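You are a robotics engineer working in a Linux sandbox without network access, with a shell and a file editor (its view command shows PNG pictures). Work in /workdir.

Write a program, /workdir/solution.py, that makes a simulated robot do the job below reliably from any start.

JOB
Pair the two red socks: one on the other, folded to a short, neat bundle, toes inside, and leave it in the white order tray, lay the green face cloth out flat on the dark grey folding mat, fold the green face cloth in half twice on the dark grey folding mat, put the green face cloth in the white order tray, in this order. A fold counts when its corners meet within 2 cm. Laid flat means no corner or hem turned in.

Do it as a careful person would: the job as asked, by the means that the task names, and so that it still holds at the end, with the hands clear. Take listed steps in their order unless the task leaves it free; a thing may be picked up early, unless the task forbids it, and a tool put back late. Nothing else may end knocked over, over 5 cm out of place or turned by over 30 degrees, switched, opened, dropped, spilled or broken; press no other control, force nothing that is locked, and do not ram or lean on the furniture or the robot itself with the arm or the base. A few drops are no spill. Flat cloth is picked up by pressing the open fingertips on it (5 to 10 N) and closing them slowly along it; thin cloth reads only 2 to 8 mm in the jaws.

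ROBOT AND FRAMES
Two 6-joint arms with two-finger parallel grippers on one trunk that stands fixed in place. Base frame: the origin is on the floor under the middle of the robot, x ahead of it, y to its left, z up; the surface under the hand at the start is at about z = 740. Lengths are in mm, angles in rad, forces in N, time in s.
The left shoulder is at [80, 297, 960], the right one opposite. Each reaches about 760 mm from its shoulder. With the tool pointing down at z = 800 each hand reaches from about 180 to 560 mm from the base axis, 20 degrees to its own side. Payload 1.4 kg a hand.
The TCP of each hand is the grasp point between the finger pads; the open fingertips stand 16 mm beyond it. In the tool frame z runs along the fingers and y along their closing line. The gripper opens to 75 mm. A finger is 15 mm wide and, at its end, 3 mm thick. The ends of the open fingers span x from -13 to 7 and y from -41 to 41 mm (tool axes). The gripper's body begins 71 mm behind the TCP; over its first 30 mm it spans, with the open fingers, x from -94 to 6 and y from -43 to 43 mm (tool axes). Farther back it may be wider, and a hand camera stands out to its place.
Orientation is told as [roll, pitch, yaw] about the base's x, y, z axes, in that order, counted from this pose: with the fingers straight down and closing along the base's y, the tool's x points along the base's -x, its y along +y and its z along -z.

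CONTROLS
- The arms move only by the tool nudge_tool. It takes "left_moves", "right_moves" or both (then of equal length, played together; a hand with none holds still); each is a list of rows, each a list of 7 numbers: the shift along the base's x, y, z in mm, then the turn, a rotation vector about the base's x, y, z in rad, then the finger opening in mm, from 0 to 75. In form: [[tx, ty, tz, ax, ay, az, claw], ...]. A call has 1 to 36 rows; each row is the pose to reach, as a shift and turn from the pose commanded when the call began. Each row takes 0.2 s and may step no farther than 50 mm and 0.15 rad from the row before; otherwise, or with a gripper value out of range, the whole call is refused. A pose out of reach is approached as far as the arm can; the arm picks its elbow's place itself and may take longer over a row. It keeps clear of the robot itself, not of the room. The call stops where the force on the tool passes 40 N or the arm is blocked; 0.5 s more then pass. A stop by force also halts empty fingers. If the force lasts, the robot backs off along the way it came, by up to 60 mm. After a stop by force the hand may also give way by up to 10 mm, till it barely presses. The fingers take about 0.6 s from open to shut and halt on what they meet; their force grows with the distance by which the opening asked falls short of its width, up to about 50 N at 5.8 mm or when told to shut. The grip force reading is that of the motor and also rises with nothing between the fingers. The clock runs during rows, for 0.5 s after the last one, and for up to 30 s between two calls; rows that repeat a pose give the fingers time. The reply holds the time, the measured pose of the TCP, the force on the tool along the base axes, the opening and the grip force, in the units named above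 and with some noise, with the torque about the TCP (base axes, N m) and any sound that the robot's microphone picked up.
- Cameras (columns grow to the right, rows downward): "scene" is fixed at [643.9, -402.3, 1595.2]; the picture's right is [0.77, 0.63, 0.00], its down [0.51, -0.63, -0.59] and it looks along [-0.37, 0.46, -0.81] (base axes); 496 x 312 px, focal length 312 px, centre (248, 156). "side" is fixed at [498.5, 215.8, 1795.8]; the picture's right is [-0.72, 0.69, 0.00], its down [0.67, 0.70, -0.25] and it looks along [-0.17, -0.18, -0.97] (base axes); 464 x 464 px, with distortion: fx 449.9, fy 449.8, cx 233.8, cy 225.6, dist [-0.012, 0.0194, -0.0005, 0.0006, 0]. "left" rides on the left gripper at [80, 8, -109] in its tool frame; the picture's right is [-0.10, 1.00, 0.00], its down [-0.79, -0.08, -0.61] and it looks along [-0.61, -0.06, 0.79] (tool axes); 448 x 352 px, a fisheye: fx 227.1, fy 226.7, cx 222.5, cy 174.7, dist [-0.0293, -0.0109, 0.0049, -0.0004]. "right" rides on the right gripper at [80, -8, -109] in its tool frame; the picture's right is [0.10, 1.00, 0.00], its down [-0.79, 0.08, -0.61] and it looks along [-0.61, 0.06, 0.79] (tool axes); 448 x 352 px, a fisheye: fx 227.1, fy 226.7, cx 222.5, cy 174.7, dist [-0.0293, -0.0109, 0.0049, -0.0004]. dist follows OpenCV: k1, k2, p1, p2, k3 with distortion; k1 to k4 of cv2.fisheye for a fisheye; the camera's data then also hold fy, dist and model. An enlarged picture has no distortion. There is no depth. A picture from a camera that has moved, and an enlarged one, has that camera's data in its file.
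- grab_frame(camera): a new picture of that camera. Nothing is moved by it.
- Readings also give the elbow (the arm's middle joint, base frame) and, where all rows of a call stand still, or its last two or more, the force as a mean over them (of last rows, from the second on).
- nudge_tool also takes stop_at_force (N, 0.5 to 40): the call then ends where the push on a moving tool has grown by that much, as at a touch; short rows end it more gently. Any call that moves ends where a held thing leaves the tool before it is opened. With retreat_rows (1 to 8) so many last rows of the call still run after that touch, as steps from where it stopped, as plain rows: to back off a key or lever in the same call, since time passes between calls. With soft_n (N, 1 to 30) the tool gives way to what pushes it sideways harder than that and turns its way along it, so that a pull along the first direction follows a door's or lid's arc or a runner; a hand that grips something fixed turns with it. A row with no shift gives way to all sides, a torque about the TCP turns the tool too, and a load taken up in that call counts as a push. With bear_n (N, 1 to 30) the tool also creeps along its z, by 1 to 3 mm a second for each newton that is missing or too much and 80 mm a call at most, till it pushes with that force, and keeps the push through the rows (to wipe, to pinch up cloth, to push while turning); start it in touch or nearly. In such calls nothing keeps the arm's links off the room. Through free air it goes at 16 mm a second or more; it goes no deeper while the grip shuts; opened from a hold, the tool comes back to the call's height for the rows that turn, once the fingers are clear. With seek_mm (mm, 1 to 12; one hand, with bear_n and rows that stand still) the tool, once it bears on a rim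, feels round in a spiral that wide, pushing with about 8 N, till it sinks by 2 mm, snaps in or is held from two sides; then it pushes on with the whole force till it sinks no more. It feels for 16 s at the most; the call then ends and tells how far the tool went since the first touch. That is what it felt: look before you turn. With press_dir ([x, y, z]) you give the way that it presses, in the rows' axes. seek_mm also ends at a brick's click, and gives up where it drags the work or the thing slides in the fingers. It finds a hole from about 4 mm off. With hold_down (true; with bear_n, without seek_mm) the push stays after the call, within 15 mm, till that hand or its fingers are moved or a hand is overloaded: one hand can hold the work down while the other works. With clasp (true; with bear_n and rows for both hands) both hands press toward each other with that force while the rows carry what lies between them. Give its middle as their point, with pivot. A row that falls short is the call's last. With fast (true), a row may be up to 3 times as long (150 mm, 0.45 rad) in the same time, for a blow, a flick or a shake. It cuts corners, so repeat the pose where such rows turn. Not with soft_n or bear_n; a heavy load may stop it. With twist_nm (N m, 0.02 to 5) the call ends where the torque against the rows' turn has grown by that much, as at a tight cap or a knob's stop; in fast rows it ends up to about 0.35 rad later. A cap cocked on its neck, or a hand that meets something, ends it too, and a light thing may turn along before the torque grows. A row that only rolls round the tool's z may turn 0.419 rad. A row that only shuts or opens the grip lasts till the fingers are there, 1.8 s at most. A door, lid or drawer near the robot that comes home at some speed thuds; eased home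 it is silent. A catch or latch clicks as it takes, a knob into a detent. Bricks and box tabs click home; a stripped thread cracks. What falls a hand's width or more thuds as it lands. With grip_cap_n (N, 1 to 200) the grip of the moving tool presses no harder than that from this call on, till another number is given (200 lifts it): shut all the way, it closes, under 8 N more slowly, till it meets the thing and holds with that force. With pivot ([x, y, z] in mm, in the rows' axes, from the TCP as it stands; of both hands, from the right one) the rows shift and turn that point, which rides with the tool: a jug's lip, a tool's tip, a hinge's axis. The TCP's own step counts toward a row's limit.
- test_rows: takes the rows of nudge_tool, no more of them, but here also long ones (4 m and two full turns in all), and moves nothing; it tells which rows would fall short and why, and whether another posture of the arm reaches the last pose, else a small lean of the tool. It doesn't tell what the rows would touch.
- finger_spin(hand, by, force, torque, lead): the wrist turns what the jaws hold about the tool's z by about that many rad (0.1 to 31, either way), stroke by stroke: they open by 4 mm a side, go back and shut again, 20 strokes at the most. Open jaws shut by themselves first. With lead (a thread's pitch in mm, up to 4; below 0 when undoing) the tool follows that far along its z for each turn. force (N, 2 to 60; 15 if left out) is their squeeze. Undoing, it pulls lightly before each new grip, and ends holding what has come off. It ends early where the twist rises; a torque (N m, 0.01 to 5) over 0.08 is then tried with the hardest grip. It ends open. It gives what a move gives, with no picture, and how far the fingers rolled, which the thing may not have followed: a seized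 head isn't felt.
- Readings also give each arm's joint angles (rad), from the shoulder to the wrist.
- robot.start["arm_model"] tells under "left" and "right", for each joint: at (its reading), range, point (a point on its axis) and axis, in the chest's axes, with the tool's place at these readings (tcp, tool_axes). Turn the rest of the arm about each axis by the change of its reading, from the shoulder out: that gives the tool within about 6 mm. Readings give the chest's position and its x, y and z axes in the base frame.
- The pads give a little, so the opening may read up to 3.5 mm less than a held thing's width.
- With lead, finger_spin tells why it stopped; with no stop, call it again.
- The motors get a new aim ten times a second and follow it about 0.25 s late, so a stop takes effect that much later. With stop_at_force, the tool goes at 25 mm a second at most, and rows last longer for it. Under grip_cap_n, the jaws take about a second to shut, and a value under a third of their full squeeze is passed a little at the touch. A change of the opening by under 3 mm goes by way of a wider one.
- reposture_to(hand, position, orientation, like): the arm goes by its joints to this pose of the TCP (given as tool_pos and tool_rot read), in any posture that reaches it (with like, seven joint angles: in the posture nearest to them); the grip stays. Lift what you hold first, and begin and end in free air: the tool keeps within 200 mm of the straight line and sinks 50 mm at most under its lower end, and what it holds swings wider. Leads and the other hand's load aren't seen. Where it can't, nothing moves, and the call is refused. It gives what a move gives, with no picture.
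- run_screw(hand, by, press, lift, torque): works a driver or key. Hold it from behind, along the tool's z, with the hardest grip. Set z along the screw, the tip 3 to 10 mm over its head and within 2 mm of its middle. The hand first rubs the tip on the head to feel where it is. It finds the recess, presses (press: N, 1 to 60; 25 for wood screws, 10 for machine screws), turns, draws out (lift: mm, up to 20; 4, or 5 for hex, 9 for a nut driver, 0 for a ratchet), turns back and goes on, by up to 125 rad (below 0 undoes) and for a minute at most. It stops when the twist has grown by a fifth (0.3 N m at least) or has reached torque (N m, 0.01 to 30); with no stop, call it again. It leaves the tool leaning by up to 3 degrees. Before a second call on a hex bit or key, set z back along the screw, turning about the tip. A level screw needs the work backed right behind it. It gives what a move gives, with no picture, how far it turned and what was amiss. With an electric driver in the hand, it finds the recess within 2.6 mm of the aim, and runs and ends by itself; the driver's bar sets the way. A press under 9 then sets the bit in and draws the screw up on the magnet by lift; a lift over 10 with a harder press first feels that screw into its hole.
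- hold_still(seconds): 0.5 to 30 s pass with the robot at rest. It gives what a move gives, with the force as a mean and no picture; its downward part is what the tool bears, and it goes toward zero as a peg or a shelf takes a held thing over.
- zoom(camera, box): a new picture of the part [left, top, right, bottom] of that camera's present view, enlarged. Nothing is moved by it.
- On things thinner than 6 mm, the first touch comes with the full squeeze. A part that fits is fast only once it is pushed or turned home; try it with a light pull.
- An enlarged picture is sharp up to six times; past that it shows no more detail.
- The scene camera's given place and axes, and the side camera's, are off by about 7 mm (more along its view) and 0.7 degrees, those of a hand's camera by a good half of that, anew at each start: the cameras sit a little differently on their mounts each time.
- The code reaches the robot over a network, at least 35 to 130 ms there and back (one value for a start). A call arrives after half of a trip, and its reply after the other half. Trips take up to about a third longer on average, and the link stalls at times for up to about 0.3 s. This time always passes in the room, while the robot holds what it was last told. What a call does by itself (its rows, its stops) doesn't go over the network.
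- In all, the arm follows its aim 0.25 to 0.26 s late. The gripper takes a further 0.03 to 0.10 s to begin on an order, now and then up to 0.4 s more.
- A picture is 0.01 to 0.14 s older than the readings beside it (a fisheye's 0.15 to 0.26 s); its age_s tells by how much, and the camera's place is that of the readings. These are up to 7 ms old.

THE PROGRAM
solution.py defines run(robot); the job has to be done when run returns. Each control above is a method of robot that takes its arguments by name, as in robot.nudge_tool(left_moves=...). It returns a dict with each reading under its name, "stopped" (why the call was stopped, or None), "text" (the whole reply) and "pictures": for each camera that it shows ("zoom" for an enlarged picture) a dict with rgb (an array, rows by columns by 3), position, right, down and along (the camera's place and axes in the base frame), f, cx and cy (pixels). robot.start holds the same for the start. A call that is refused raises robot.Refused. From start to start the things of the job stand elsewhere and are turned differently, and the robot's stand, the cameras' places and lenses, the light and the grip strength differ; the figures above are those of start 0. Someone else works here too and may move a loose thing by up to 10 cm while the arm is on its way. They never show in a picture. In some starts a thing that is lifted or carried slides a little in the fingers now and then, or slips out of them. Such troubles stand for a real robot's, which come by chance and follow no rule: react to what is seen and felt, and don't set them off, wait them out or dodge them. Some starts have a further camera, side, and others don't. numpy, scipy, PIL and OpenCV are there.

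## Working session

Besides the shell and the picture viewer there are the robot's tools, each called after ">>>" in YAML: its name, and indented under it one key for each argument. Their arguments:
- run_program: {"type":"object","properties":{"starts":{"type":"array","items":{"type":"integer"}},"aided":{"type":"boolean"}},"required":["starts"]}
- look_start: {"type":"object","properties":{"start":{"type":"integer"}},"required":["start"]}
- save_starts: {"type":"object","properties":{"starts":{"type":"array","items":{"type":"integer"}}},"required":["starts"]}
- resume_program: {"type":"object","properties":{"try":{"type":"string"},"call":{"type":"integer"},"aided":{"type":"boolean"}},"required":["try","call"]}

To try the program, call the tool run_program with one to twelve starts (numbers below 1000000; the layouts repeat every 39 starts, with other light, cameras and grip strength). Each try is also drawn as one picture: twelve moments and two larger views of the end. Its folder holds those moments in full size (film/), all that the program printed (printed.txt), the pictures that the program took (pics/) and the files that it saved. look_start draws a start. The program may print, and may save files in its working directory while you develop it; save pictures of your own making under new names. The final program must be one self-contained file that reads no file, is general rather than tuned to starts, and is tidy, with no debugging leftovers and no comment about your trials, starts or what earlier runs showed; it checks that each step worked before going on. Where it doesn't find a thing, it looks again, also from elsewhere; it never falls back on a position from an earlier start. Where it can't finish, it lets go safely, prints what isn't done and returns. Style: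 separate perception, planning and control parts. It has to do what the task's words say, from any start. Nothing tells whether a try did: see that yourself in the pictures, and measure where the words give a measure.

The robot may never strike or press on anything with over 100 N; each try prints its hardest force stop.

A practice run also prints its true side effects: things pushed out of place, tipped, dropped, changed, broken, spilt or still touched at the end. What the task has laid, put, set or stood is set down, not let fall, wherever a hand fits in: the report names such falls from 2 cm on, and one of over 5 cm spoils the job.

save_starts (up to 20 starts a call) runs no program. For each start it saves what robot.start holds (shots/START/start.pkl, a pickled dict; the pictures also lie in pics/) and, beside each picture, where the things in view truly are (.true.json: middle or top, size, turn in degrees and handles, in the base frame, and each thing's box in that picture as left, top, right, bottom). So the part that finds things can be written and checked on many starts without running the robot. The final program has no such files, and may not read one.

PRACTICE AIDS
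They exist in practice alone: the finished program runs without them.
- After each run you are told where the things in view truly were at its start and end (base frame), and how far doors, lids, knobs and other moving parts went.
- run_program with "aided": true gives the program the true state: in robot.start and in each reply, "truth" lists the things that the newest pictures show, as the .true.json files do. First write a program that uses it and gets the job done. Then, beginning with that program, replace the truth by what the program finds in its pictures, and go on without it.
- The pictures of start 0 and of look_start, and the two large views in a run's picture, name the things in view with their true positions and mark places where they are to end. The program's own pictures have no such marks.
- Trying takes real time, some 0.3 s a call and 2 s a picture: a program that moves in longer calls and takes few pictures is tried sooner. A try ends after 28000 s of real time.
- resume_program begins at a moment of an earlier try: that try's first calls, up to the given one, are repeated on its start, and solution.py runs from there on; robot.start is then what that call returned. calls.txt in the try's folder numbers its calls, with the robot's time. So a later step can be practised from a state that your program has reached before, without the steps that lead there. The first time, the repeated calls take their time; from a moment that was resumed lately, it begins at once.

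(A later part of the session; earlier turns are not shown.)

```bash
cd /workdir; wc -l src/*.py; cat src/p6_job.py
```

```text
  287 src/p0_head.py
  249 src/p1_calib.py
   87 src/p2_socks.py
  125 src/p3_cloth.py
  125 src/p3_eyes.py
  467 src/p4_plan.py
  259 src/p5_control.py
  358 src/p6_job.py
 1957 total


# ======================================================================================
# Control: manoeuvres with fabric
# ======================================================================================

HANGING = 1060.0        # height of the fingertips at which the cloth or a sock hangs free

# The way of the folded cloth over the tray's rim: how far short of their goal and how high the fingertips pass.
OVER_THE_RIM = ((213, 92), (139, 97), (86, 82), (39, 57), (0, 26))


class Handling:
    """Carries out plans. Each manoeuvre begins and ends with parked hands, or raises a Setback."""

    def __init__(self, body, eyes):
        self.body, self.eyes = body, eyes

    def _take_edges(self, sight, plan, staying=0.0, inward=6.0):
        """The inner finger stays on the fabric while the outer one scoops the edge up against it.

        The edges are lifted a little, and inward, and put back unless all their layers have come along.
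        Returns how far from their planned points on the fabric the fingers hold it. They slide along the edge
        a little as they close; staying is the share of that by which the fabric does not follow them.
        """
        body, span = self.body, plan.style.depth + plan.style.margin
        outs = {hand: unit(tip_pose(grip).R[:2, 1]) for hand, grip in plan.first.items()}
        outs = {hand: out * np.sign(out @ plan.edges[hand].out) for hand, out in outs.items()}
        grips = {hand: grip._replace(p=grip.p + level(outs[hand]) * span / 2) for hand, grip in plan.first.items()}
        body.hover(grips, span)
        grips = self.eyes.recheck(sight, grips)
        body.touch(grips)
        touched = {hand: body.arms[hand].tip.p for hand in outs}
        body.pinch({hand: -out * (span / 2 + plan.style.lead) for hand, out in outs.items()})
        taken = {hand: body.arms[hand].tip.p for hand in outs}
        body.move({hand: [Way(taken[hand] - inward * level(out) + 28 * UP)] for hand, out in outs.items()}, 100, rest=1)
        if not all(body.holds(hand, plan.style.thick) for hand in outs):
            self._leave_edges(plan._replace(goals=plan.edges),
                              {hand: taken[hand] + 8 * level(out) + 12 * UP for hand, out in outs.items()}, 1)
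            raise Setback("the fabric is not in the fingers")
        slid = {hand: left_of(out) * ((taken[hand] - touched[hand])[:2] @ left_of(out)) for hand, out in outs.items()}
        return {hand: (touched[hand] - grip.p)[:2] + staying * slid[hand] for hand, grip in grips.items()}

    def _leave_edges(self, plan, targets, tries=3):
        """Sets the edges down, opens with the lower finger still and draws the fingers out along themselves."""
        body, ways = self.body, {}
        body.close_in(targets, tries)
        for hand in targets:
            aim, out = body.arms[hand].aim, level(plan.goals[hand].out)
            p = aim.p + 3 * UP - 15 * aim.R[:, 1] * np.sign(aim.R[:, 1] @ out) * min(1, 2 * plan.style.back)
            ways[hand] = [Way(p, gap=30), Way(p + 10 * out - 15 * aim.R[:, 2]), Way(p + 10 * out - 50 * aim.R[:, 2])]
        body.move(ways, speed=[80, 150, 150])
        body.park(list(targets))

    def _arches(self, sight, plan, staying=0.0):
        """Takes the edges. Returns where to leave them, as far off as they were taken, and the arches that lead there."""
        targets, arches = {}, {}
        for hand, miss in self._take_edges(sight, plan, staying, 16).items():
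            out, onward = plan.edges[hand].out, plan.goals[hand].out
            first, last = plan.first[hand], plan.last[hand]
            targets[hand] = last.p + level((miss @ out) * onward - (miss @ left_of(out)) * left_of(onward))
            first = first._replace(p=first.p + level(miss))
            top = length(targets[hand] - first.p) / 2 - plan.style.sag
            arches[hand] = [Way(*pose) for pose in arch(first, last._replace(p=targets[hand] + 8 * UP), top)[1:]]
        return targets, arches

    def fold_socks(self, sight, plan):
        targets, arches = self._arches(sight, plan)
        self.body.move(arches, speed=[120] + [150] * 4 + [120] * 2, rest=1)
        self._leave_edges(plan, targets)

    def fold_cloth(self, sight, plan):
        """Folds true: short of the goal each hand looks where the lower layer now lies."""
        targets, arches = self._arches(sight, plan, 0.75)
        self.body.move({hand: ways[:-2] for hand, ways in arches.items()}, speed=[120] + [150] * 3 + [120], rest=2)
        shifts = {hand: self.eyes.aim(sight, hand, plan.last[hand].p, goal.out) for hand, goal in plan.goals.items()}
        self.body.move({hand: [Way(way.p + shifts[hand], way.R) for way in ways[-2:]] for hand, ways in arches.items()},
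                       speed=110, rest=1)
        self._leave_edges(plan, {hand: target + shifts[hand] for hand, target in targets.items()})

    def drag(self, sight, plan):
        """Draws the fabric along the bench by one point of its edge."""
        (hand, first), (last,) = *plan.first.items(), plan.last.values()
        way = unit(last.p - first.p)
        self._take_edges(sight, plan)
        self.body.move({hand: [Way(first.p + 30 * way + 50 * UP), Way(last.p - 30 * way + 30 * UP, tip_pose(last).R),
                               Way(last.p + 4 * UP)]}, speed=[200, 200, 120], rest=1)
        self._leave_edges(plan, {hand: last.p}, 1)

    def stack(self, sight, plan, bulge):
        """Lays a sock on the other. Its heel hangs down, so it touches first and trails toward the bulge."""
        body, hang = self.body, ((sight.points - np.mean([grip.p[:2] for grip in plan.first.values()], 0)) @ bulge).max()
        misses = self._take_edges(sight, plan)
        targets = {hand: plan.last[hand].p + level(misses[hand]) for hand in HANDS}
        body.move({hand: [Way(plan.first[hand].p + level(bulge) * 0.4 * hang + UP * (hang + 25))]
                   + [Way(targets[hand] + level(bulge) * aside * hang + UP * (up * hang + 6), tip_pose(plan.last[hand]).R)
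                      for aside, up in ((0.9, 1.05), (0.8, 0.65), (0.3, 0.2), (0, 0))] for hand in HANDS},
                  speed=[150, 150, 100, 100, 100], rest=1)
        self._leave_edges(plan, targets)

    def lay_out(self, sight, plan):
        """Hangs the cloth up by two corners, pulls the hem between them straight and lays it down toward the robot."""
        body = self.body
        self._take_edges(sight, plan)
        middle, ahead = (plan.last["left"].p + plan.last["right"].p) / 2, -level(plan.goals["left"].out)

        def half_span():
            return length(body.arms["left"].tip.p - body.arms["right"].tip.p) / 2

        def point(hand, forward, z):
            aside = SIDE[hand] * half - max(0, half - 128)      # a long hem gives way from the tray
            return at_height(middle + forward * ahead + aside * np.cross(UP, ahead), z)

        half = min(half_span(), 120) - 6
        raised = {hand: tip_pose(grip._replace(tilt=tilted(-ahead[:2], 0.6))).R for hand, grip in plan.last.items()}
        body.move({hand: [Way(plan.first[hand].p + 60 * UP), Way(point(hand, 250, HANGING), raised[hand])] for hand in HANDS})
        while half < 200:
            half += 12
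            body.move({hand: [Way(point(hand, 250, HANGING))] for hand in HANDS}, speed=80, rest=1)
            if half - half_span() > 9:
                half = half_span() + 3
                break
        body.check_hold(HANDS)
        body.move({hand: [Way(point(hand, 380, HANGING - 20))] for hand in HANDS}, speed=150, rest=3)
        targets = {hand: point(hand, 0, plan.style.height) for hand in HANDS}
        body.move({hand: [Way(point(hand, 70, 775), tip_pose(plan.last[hand]).R), Way(targets[hand] + 4 * UP)] for hand in HANDS},
                  speed=[170, 100], rest=1)
        self._leave_edges(plan, targets)

    def draw_in(self, sight, plan):
        """Draws the folded cloth over the rim into the tray. Its open end trails all the way and cannot curl under."""
        (hand, first), (last,) = *plan.first.items(), plan.last.values()
        onward = level(plan.goals[hand].out)
        points = [at_height(last.p - short * onward, MAT_Z + height) for short, height in OVER_THE_RIM
                  if short <= max(0, (last.p - first.p) @ onward - 20)]
        self._take_edges(sight, plan)
        self.body.move({hand: [Way(points[0], tip_pose(last).R)]}, speed=110, rest=1)
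        shift = self.eyes.tray_shift()
        self.body.move({hand: [Way(point + shift) for point in points]}, speed=110, rest=1)
        self._leave_edges(plan, {hand: last.p + shift})

    def _hang_up(self, sight, plan, hang):
        """Lifts a thing by one edge till it hangs, and brings it over the place where its far end is to lie."""
        (hand, first), (last,) = *plan.first.items(), plan.last.values()
        inward, ahead = level(sight.centre - first.p[:2]), -level(plan.goals[hand].out)
        over = MAT_Z + TRAY_HEIGHT + hang + 35
        self._take_edges(sight, plan)
        self.body.move({hand: [Way(first.p + inward + 0.8 * hang * UP), Way(at_height(first.p + 1.6 * inward, over)),
                               Way(at_height(last.p + hang * ahead, over), tip_pose(last).R)]}, speed=130, rest=1)

    def _lay_down(self, plan, hang, shift=0.0):
        """Lowers a hanging thing on its far end and lays it down from there."""
        (hand, last), = plan.last.items()
        target, ahead = last.p + shift, -level(plan.goals[hand].out)
        points = [target + hang * (on * ahead + up * UP) + 8 * UP for on, up in ((1, 0.9), (0.25, 0.17), (0, 0))]
        points.insert(0, at_height(points[0], self.body.arms[hand].aim.p[2]))
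        self.body.move({hand: [Way(point) for point in points]}, speed=110, rest=1)
        self._leave_edges(plan, {hand: target})

    def spread(self, sight, plan):
        """Hangs a sock or the cloth up by one point, so that it falls open, and lays it down at full length."""
        self._hang_up(sight, plan, SOCK_LENGTH - 40)
        self.body.wait(2.0)
        self._lay_down(plan, SOCK_LENGTH - 40)

    def stow(self, sight, plan):
        """Carries the bundle, hanging by one side, to the tray, which may have been moved meanwhile."""
        (hand, first), = plan.first.items()
        hang = ((first.p[:2] - sight.points) @ plan.edges[hand].out).max()
        self._hang_up(sight, plan, hang)
        self._lay_down(plan, hang, self.eyes.tray_shift())


# ======================================================================================
# The job
# ======================================================================================

class Job:
    """Each step looks at the bench, says whether its work is done and, if not, makes one move toward it."""

    def __init__(self, robot):
        self.body = Body(robot)
        self.space = self.body.space
        self.eyes = Eyes(self.body)
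        self.handling = Handling(self.body, self.eyes)
        self.chance = Chance()
        self.setbacks = 0           # moves in a row that went wrong; after a few, the work on that thing begins anew
        self.sock_folds = None      # once the socks are paired, the number of folds made in them
        self.cuffward = None        # and the way from their toes to their cuffs
        self.held_side = None       # the side by which the bundle was last brought to the tray
        self.set_down = False       # and whether it was set down there, rather than lost on the way
        self.socks_stowed = False
        self.survey = None          # the tray as it stood when the cloth's place was chosen, that place and its cost
        self.lenience = 0.5         # how much more awkward than there the folds may be where the cloth has come to lie
        self.lead = np.zeros(3)     # the shift and turn by which it is laid off that place, so as to come to lie on it
        self.folds = None           # once the cloth has lain flat, the number of folds seen in it
        self.cloth_stowed = False

    @property
    def mat(self):
        return self.body.calibration.mat

    def do(self):
        self.keep_at(self.prepare, 3)
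        self.keep_at(self.sock_step, 36)
        self.eyes.mat()
        self.keep_at(self.cloth_step, 48)
        self.socks_stowed = all(map(self.in_tray, self.eyes.find(red_mask, "the socks", MAT_Z + 13)))
        if not self.socks_stowed:
            self.keep_at(self.sock_step, 12)

    def undone(self):
        steps = {"pair the socks, fold them and leave them in the tray": self.socks_stowed,
                 "lay the face cloth out flat": self.folds is not None,
                 "fold the face cloth in half twice": self.folds == 2,
                 "put the face cloth in the tray": self.cloth_stowed}
        return [step for step, done in steps.items() if not done]

    def keep_at(self, step, moves):
        for _ in range(moves):
            try:
                if step():
                    return
                self.setbacks = 0
            except Setback as setback:
                self.setbacks += 1
                if isinstance(setback, Blocked):
                    self.space.caution = min(self.space.caution + 5, 18)
                self.body.let_go()
        raise Unfinished(f"a step did not work in {moves} moves")

    def prepare(self):
        self.body.park()
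        self.eyes.calibrate()
        return True

    def feasible(self, plan):
        return np.isfinite(plan.cost) and self.setbacks < 4

    @staticmethod
    def carry_out(manoeuvre, sight, plan):
        if np.isinf(plan.cost):
            raise Setback("there is no way to reach it")
        manoeuvre(sight, plan)

    def in_tray(self, sight):
        return np.percentile(self.space.tray.margin(sight.points), 1) > -4

    def sock_step(self):
        self.eyes.tray()
        sights = self.eyes.find(red_mask, "the socks", MAT_Z + 6 + 3.5 * (self.sock_folds or 0))
        self.chance.note(sights[-1])
        together = len(sights) == 1 and self.sock_folds is not None
        if together:
            sight = sights[0] = self.eyes.from_above(sights[0])
            if self.sock_folds > 0 and is_bundle(sight):
                if self.stow_socks(sight):
                    return self.socks_stowed
            elif self.fold_socks(sight, read_sock(sight, self.cuffward)):
                return False
        self.sock_folds, self.cuffward = 0 if together else None, None
        socks = [read_sock(sight) for sight in sights]
        if len(socks) == 2 and all(map(is_flat_sock, sights, socks)):
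            plan, lower = plan_stack(self.space, socks)
            if self.feasible(plan):
                self.sock_folds, self.cuffward = 0, unit(lower.cuff - lower.toe)
                return self.handling.stack(sights[socks[0] is lower], plan, lower.bulge)
        return self.sort_socks(sights, socks)

    def fold_socks(self, sight, pair):
        """Makes the next fold, of the toes first and then of the cuffs. Says whether the pair lay fit for one."""
        if is_pair(sight, pair, 0):
            self.sock_folds, plan, far = 0, plan_toe_fold(self.space, pair), pair.cuff
        elif self.cuffward is not None and self.sock_folds < 2 and is_pair(sight, pair, 1):
            self.sock_folds, plan, far = 1, plan_cuff_fold(self.space, pair), pair.at(0.45 * pair.size)[0]
        else:
            return False
        if not self.feasible(plan):
            return False
        self.cuffward, self.set_down = unit(far - pair.toe), False
        self.handling.fold_socks(sight, plan)
        self.sock_folds += 1
        return True

    def stow_socks(self, bundle):
        """Lays the bundle in the tray, unless it has been set down there. Says whether either is so."""
        brought = self.held_side is not None and self.space.tray.margin(bundle.centre) > 0
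        self.sock_folds, plan = 2, plan_bundle(self.space, bundle, self.held_side if brought else -self.cuffward)
        self.socks_stowed = self.in_tray(bundle) and (self.set_down or not self.feasible(plan))
        if self.socks_stowed or not self.feasible(plan):
            return self.socks_stowed
        (_, self.held_side, _), = plan.goals.values()
        self.handling.stow(bundle, plan)
        self.set_down = True
        return True

    def sort_socks(self, sights, socks):
        """Lays out anew the sock that lies worst."""
        def neatness(k):
            lie = (socks[k].cuff[1] - socks[k].toe[1]) / 600
            return is_flat_sock(sights[k], socks[k]) * (2 + socks[k].face / 2) + lie + self.chance.doubt(0.1)

        k = min(range(len(socks)), key=neatness)
        others = np.concatenate([sight.points[::20] for sight in sights if len(sights) == 1 or sight is not sights[k]])
        plan = plan_spread(self.space, sights[k], socks[k], others, self.mat, self.chance)
        return self.carry_out(self.handling.spread, sights[k], plan)

    def cloth_step(self):
        tray = self.eyes.tray()
        if self.survey is None or length(tray.centre - self.survey[0].centre) > 12:
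            self.survey = (tray, *cloth_place(self.space, self.mat))
        _, place, ease = self.survey
        sight = self.eyes.find(green_mask, "the face cloth", MAT_Z + 2 + 2.5 * (self.folds or 0))[0]
        self.chance.note(sight)
        if self.folds is not None or sight.area > 0.85 * CLOTH_SIDE ** 2:
            sight = self.eyes.from_above(sight)
        corners = four_corners(sight.outline)
        on_mat = self.mat.margin(corners).min() > min(0, self.mat.margin(place.corners).min()) - 7
        if is_folded(sight, corners, 0):
            plan = plan_folds(self.space, corners) if on_mat else NO_PLAN
            if self.feasible(plan) and plan.cost < ease + self.lenience:
                self.folds = 0
                return self.handling.fold_cloth(sight, plan)
            miss = np.r_[corners.mean(0) - place.centre, heading(corners[1] - corners[0]) - place.yaw]
            self.lead = np.clip(self.lead - 0.6 * miss * (length(miss[:2]) < 25), [-8, -12, -0.06], [8, 12, 0.06])
            self.lenience += 0.4 * on_mat
        elif self.folds in (0, 1) and is_folded(sight, corners, 1):
            self.folds, plan = 1, plan_second_fold(self.space, corners)
            if self.feasible(plan):
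                return self.handling.fold_cloth(sight, plan)
        elif self.folds in (1, 2) and is_folded(sight, corners, 2, 5 * (self.folds == 2)):
            self.folds, self.cloth_stowed, plan = 2, self.in_tray(sight), plan_packet(self.space, corners)
            if self.cloth_stowed or self.feasible(plan):
                return self.cloth_stowed or self.handling.draw_in(sight, plan)
        doubled, self.folds = self.folds is not None and sight.area < 0.62 * CLOTH_SIDE ** 2, None
        return self.open_out(sight, Rect(*(place[:3] + self.lead), *place[3:]), doubled)

    def open_out(self, sight, place, doubled):
        """Makes one move toward a cloth that lies flat on its place."""
        in_tray = self.space.tray.margin(sight.points).max() > 0
        if not in_tray and length(sight.centre - place.centre) > 170:
            return self.carry_out(self.handling.drag, sight, plan_drag(self.space, sight, place, self.chance))
        if not in_tray and not doubled and sight.area > (0.4 + self.chance.doubt(0.05)) * CLOTH_SIDE ** 2:
            plan = plan_lift(self.space, sight, place, self.chance)
            if self.feasible(plan):
                return self.handling.lay_out(sight, plan)
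        return self.carry_out(self.handling.spread, sight, plan_shake_out(self.space, sight, place, self.chance))


def run(robot):
    job = Job(robot)
    try:
        job.do()
    except (Unfinished, robot.Refused) as reason:
        job.body.let_go()
        print(f"Stopped: {reason}. Not done: {'; '.join(job.undone())}.")
    else:
        print("Done: the socks and the face cloth are folded and in the tray.")
```

```bash
cd /workdir; cat src/p5_control.py; cat dev/build.sh; cat dev/sol_job.py
```

```text
# ======================================================================================
# Control
# ======================================================================================

STIFFNESS = np.array([70.0, 70.0, 70.0, 30.0, 30.0, 10.0]) * 1000      # of the joints, N mm / rad

Way = namedtuple("Way", "p R gap", defaults=(None, None, None))


def between(a, b, share):
    return Pose(a.p + share * (b.p - a.p), turn(share * turn_vector(b.R @ a.R.T)) @ a.R)


def rows_needed(a, b, step, twist):
    return max(length(b.p - a.p) / step, length(turn_vector(b.R @ a.R.T)) / twist, 0.1)


class Arm:
    """One arm: its readings, its commanded pose, and both as true poses of the fingertips."""

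    def __init__(self, hand, start):
        self.hand = hand
        self.chain = Kinematics(start["arm_model"][hand], np.array(start["chest position"]))
        self.calibration = None
        self.update(start)
        self.command, self.gap, self.sunk = self.read, 75.0, np.zeros(6)

    def update(self, reply):
        rotation = Rotation.from_euler("xyz", reply[self.hand + "_tool_rot"]).as_matrix()
        self.read = Pose(np.array(reply[self.hand + "_tool_pos"]), rotation @ tool_axes(0))
        self.jacobian = self.chain.jacobian(self.read)
        self.opening, self.push = reply[self.hand + "_finger_gap"], reply[self.hand + "_contact_force"][2]

    def _true_tip(self, tool):
        if self.calibration:
            tool = self.calibration.true_tool(self.hand, tool, self.chain.jacobian(tool))
        return Pose(tool.p + tool.R @ TIP, tool.R)

    @property
    def tip(self):
        """Where the fingertips are."""
        return self._true_tip(self.read)

    @property
    def aim(self):
        """Where the fingertips are told to be."""
        return self._true_tip(self.command)

    def command_for(self, tip):
        command = tool = tool_at(tip)
        for _ in range(2 if self.calibration else 0):
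            shift, twist = self.calibration.tool_error(self.hand, self.chain.jacobian(command))
            command = Pose(tool.p - shift, twist.T @ tool.R)
        return command

    def give(self, force):
        """The shift and turn by which the command must lead the tool to push straight down so hard."""
        push = -force * UP
        return self.jacobian @ (self.jacobian.T @ np.r_[push, np.cross(self.read.R @ TIP, push)] / STIFFNESS)


class Body:
    """Moves the hands and takes pictures, all in the calibrated frame."""

    def __init__(self, robot):
        self.robot = robot
        self.arms = {hand: Arm(hand, robot.start) for hand in HANDS}
        self.space = Space({hand: arm.chain for hand, arm in self.arms.items()})
        self.plain = {name: View(picture) for name, picture in robot.start["pictures"].items()}
        self.fixed = sorted(self.plain.keys() - HANDS, key=lambda name: self.plain[name].axes[2, 2])   # steepest first
        self.parks = {hand: self.space.parking(hand, self.plain[self.fixed[0]].position) for hand in HANDS}
        self.calibration = None

    def use(self, calibration):
        self.calibration = calibration
        for hand, arm in self.arms.items():
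            arm.calibration, arm.chain.shift = calibration, calibration.arm_shift(hand)

    def _play(self, rows, **options):
        """Plays rows of (commanded pose, opening) for each hand."""
        for first in range(0, len(next(iter(rows.values()))), 36):
            moves = {}
            for hand in rows:
                start = self.arms[hand].command
                moves[hand + "_moves"] = [np.r_[pose.p - start.p, turn_vector(pose.R @ start.R.T), gap].tolist()
                                          for pose, gap in rows[hand][first:first + 36]]
            try:
                reply = self.robot.nudge_tool(**moves, **options)
            except self.robot.Refused as refusal:
                raise Setback(refusal) from None
            problem = reply["stopped"] or next((key for key in reply if "out of reach" in key), None)
            for hand, arm in self.arms.items():
                arm.update(reply)
                if hand in rows:
                    arm.command, arm.gap = rows[hand][first:first + 36][-1]
                    if problem:
                        arm.command, arm.sunk = arm.read, np.zeros(6)
            if problem:
                blocked = "force" in problem or "blocked" in problem
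                raise (Blocked if blocked else OutOfReach if "reach" in problem else Setback)(problem)

    def move(self, ways, speed=220.0, rest=0):
        """Leads each hand through its list of Ways, in step with the other; what a Way omits is kept."""
        rows = {hand: [(self.arms[hand].command, self.arms[hand].gap)] for hand in ways}
        aims = {hand: self.arms[hand].aim for hand in ways}
        legs = list(zip(*ways.values()))
        for leg, leg_speed in zip(legs, np.broadcast_to(speed, len(legs))):
            spans = {}
            for hand, way in zip(ways, leg):
                aims[hand] = Pose(aims[hand].p if way.p is None else np.asarray(way.p, float),
                                  aims[hand].R if way.R is None else way.R)
                start, gap = rows[hand][-1]
                goal = self.space.eased(hand, self.arms[hand].command_for(aims[hand]))
                spans[hand] = (start, goal, gap, gap if way.gap is None else way.gap)
            count = int(np.ceil(max(max(rows_needed(a, b, 0.2 * leg_speed, 0.13), abs(to - gap) / leg_speed * 5)
                                    for a, b, gap, to in spans.values())))
            for share in np.arange(1, count + 1) / count:
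                poses = {hand: self.space.eased(hand, between(a, b, share)) for hand, (a, b, _, _) in spans.items()}
                pieces = int(np.ceil(max(rows_needed(rows[hand][-1][0], poses[hand], 49, 0.147) for hand in ways)))
                for hand, (_, _, gap, to) in spans.items():
                    last = rows[hand][-1][0]
                    rows[hand] += [(between(last, poses[hand], (k + 1) / pieces), gap + share * (to - gap))
                                   for k in range(pieces)]
        self._play({hand: r[1:] + r[-1:] * rest for hand, r in rows.items()})

    def shift(self, shifts, gap=None, **options):
        self.move({hand: [Way(self.arms[hand].aim.p + shift, None, gap)] for hand, shift in shifts.items()}, **options)

    def close_in(self, targets, tries=1):
        """Goes on by what the fingertips still lack of the targets, which makes up for the soft joints."""
        for _ in range(tries):
            self.shift({hand: target - self.arms[hand].tip.p for hand, target in targets.items()}, speed=100)
            if all(length((target - self.arms[hand].tip.p)[:2]) < 3 for hand, target in targets.items()):
                return

    def press(self, force, hands, gap=None, rows=2, slides=None, **options):
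        """Sets the downward push of the soft arms and leads the fingers to the gap."""
        plan = {}
        for hand in hands:
            arm = self.arms[hand]
            give = arm.give(force) - arm.sunk
            arm.sunk = arm.sunk + give
            plan[arm] = (give + np.r_[slides[hand] if slides else (0, 0), 0, 0, 0, 0], arm.gap if gap is None else gap)
            rows = max(rows, int(np.ceil(length(give[:3]) / 20)))
        self._play({arm.hand: [(Pose(arm.command.p + give[:3] * k / rows + UP * ((rows - k) % 2) * 1.5,
                                     turn(give[3:] * k / rows) @ arm.command.R), arm.gap + (to - arm.gap) * k / rows)
                               for k in range(1, rows + 1)] for arm, (give, to) in plan.items()}, **options)

    def wait(self, seconds):
        reply = self.robot.hold_still(seconds=seconds)
        for arm in self.arms.values():
            arm.update(reply)

    def _in_turn(self, ways, points, far_first):
        """Moves hands that work close to each other one after the other."""
        if len(ways) == 1 or points["left"][1] - points["right"][1] > 200:
            self.move(ways, rest=2)
            return
        for hand in sorted(ways, key=lambda hand: points[hand][0], reverse=far_first):
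            self.move({hand: ways[hand]}, rest=2)

    def hover(self, grips, gap, height=75.0):
        """Brings the open hands over their grips."""
        ways = {}
        for hand, grip in grips.items():
            p, tip = self.arms[hand].aim.p, tip_pose(grip)
            ways[hand] = [Way(at_height(p, max(p[2], 850))), Way(at_height(tip.p, 860), tip.R, gap),
                          Way(self.space.relaxed(hand, Pose(tip.p + height * UP, tip.R)), tip.R)]
        self._in_turn(ways, {hand: grip.p for hand, grip in grips.items()}, True)

    def touch(self, grips, force=6.0):
        """Presses the open fingertips on the fabric."""
        ends = {hand: grip.p + UP * (np.abs(tip_pose(grip).R[2, :2]) @ [6, self.arms[hand].gap / 2])
                for hand, grip in grips.items()}
        self.move({hand: [Way(end + 21 * UP, tip_pose(grips[hand]).R)] for hand, end in ends.items()}, rest=1)
        self.close_in(ends)
        if any(self.arms[hand].tip.p[2] > MAT_Z + 30 for hand in grips):
            raise Blocked("the fingers have met something")
        self.press(force, grips)
        too_hard = [hand for hand in grips if self.arms[hand].push > force + 9]
        if too_hard:
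            self.shift(dict.fromkeys(too_hard, 3 * UP))

    def pinch(self, slides, force=6.0):
        """Closes the pressed fingertips slowly along the fabric, then firms the grip and eases the push."""
        with suppress(OutOfReach):
            self.press(force, slides, 0, 7, slides, grip_cap_n=200)
        with suppress(OutOfReach):
            self.press(0, slides, grip_cap_n=45)

    def holds(self, hand, thick=THINNEST):
        return self.arms[hand].gap == 0 and self.arms[hand].opening > thick

    def check_hold(self, hands):
        if not all(map(self.holds, hands)):
            raise Setback("the fabric is not in the fingers")

    def park(self, hands=HANDS):
        """Swings the empty hands up and aside, out of the cameras' way; hands that block each other step apart."""
        for _ in range(5):
            places = {hand: self.arms[hand].aim.p for hand in hands}
            with suppress(Setback):
                self._in_turn({hand: [Way(at_height(p, max(p[2], 850))), Way(*self.parks[hand], 40)]
                               for hand, p in places.items()}, places, False)
                return
            for hand in hands:
                with suppress(Setback):
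                    self.shift({hand: np.array([-15, 45 * SIDE[hand], 30])})

    def let_go(self):
        """Sets down on the mat whatever the hands hold, and parks them."""
        holding = [hand for hand in HANDS if self.holds(hand)]
        if len(holding) < len(HANDS):
            empty = [hand for hand in HANDS if hand not in holding]
            with suppress(Setback):
                self.shift(dict.fromkeys(empty, 2 * UP), gap=40)
            self.park(empty)
        for _ in range(3 if holding else 0):
            with suppress(Setback):
                self.move({hand: self._way_down(hand) for hand in holding}, speed=150, rest=1)
                break
        if holding:
            with suppress(Setback):
                self.shift(dict.fromkeys(holding, 2 * UP), gap=45, speed=100)
            self.park(holding)

    def _way_down(self, hand):
        """The way to the nearest point well on the mat and off the tray; what hangs from the hand trails."""
        mat, p = self.calibration.mat, self.arms[hand].tip.p
        spots = Grid(mat.centre - 130, mat.centre + 130, 10.0).xy.reshape(-1, 2)
        spots = spots[self.space.tray.margin(spots) < -60]
        spot = spots[length(spots - p[:2] + [0.4 * (p[2] - MAT_Z), 0]).argmin()]
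        over = max(p[2], 930) if self.space.tray.margin(p) > -20 else p[2]
        return [Way(at_height(p, over)), Way(at_height((p[:2] + spot) / 2, over)), Way(at_height(spot, min(p[2], MAT_Z + 20)))]

    def _true(self, camera, view):
        if not self.calibration:
            return view
        arm = self.arms.get(camera)
        return self.calibration.true_view(camera, view, *((arm.read, arm.jacobian) if arm else ()))

    def raw_picture(self, camera):
        return View(self.robot.grab_frame(camera=camera)["pictures"][camera])

    def picture(self, camera):
        return self._true(camera, self.raw_picture(camera))

    def raw_close_up(self, camera, points, wide=None):
        """An enlarged picture that holds the points; for a hand's camera, its present wide view is needed."""
        wide = wide or self._true(camera, self.plain[camera])
        pixels, size = wide.pixels(points), np.array(wide.rgb.shape[1::-1])
        low, high = np.clip(pixels.min(0), 0, size - 20), np.clip(pixels.max(0), 20, size)
        box = np.r_[low, np.maximum(high, low + 20)].round().astype(int).tolist()
        return View(self.robot.zoom(camera=camera, box=box)["pictures"]["zoom"])

    def close_up(self, camera, points, wide=None):
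        return self._true(camera, self.raw_close_up(camera, points, wide))
#!/bin/bash
cd /workdir; cat src/p*.py > dev/work.py
import sys; sys.path.insert(0,'/workdir/dev')
from trace_job import *
def run(robot):
    n=Spy(robot).number
    T=Trace(robot,side=n%4!=2,cached=False); T.limit=3300; job=T.job
    try: job.do(); T.story.append('OK')
    except Unfinished as e: T.story.append(f'FAIL({e}) {job.undone()}')
    except Exception: T.spy.log(traceback.format_exc()); T.story.append('CRASH')
    pickle.dump((T.b.calibration,None),open(f'/workdir/dev/cal_{n}.pkl','wb')); T.flush(); T.end()
```

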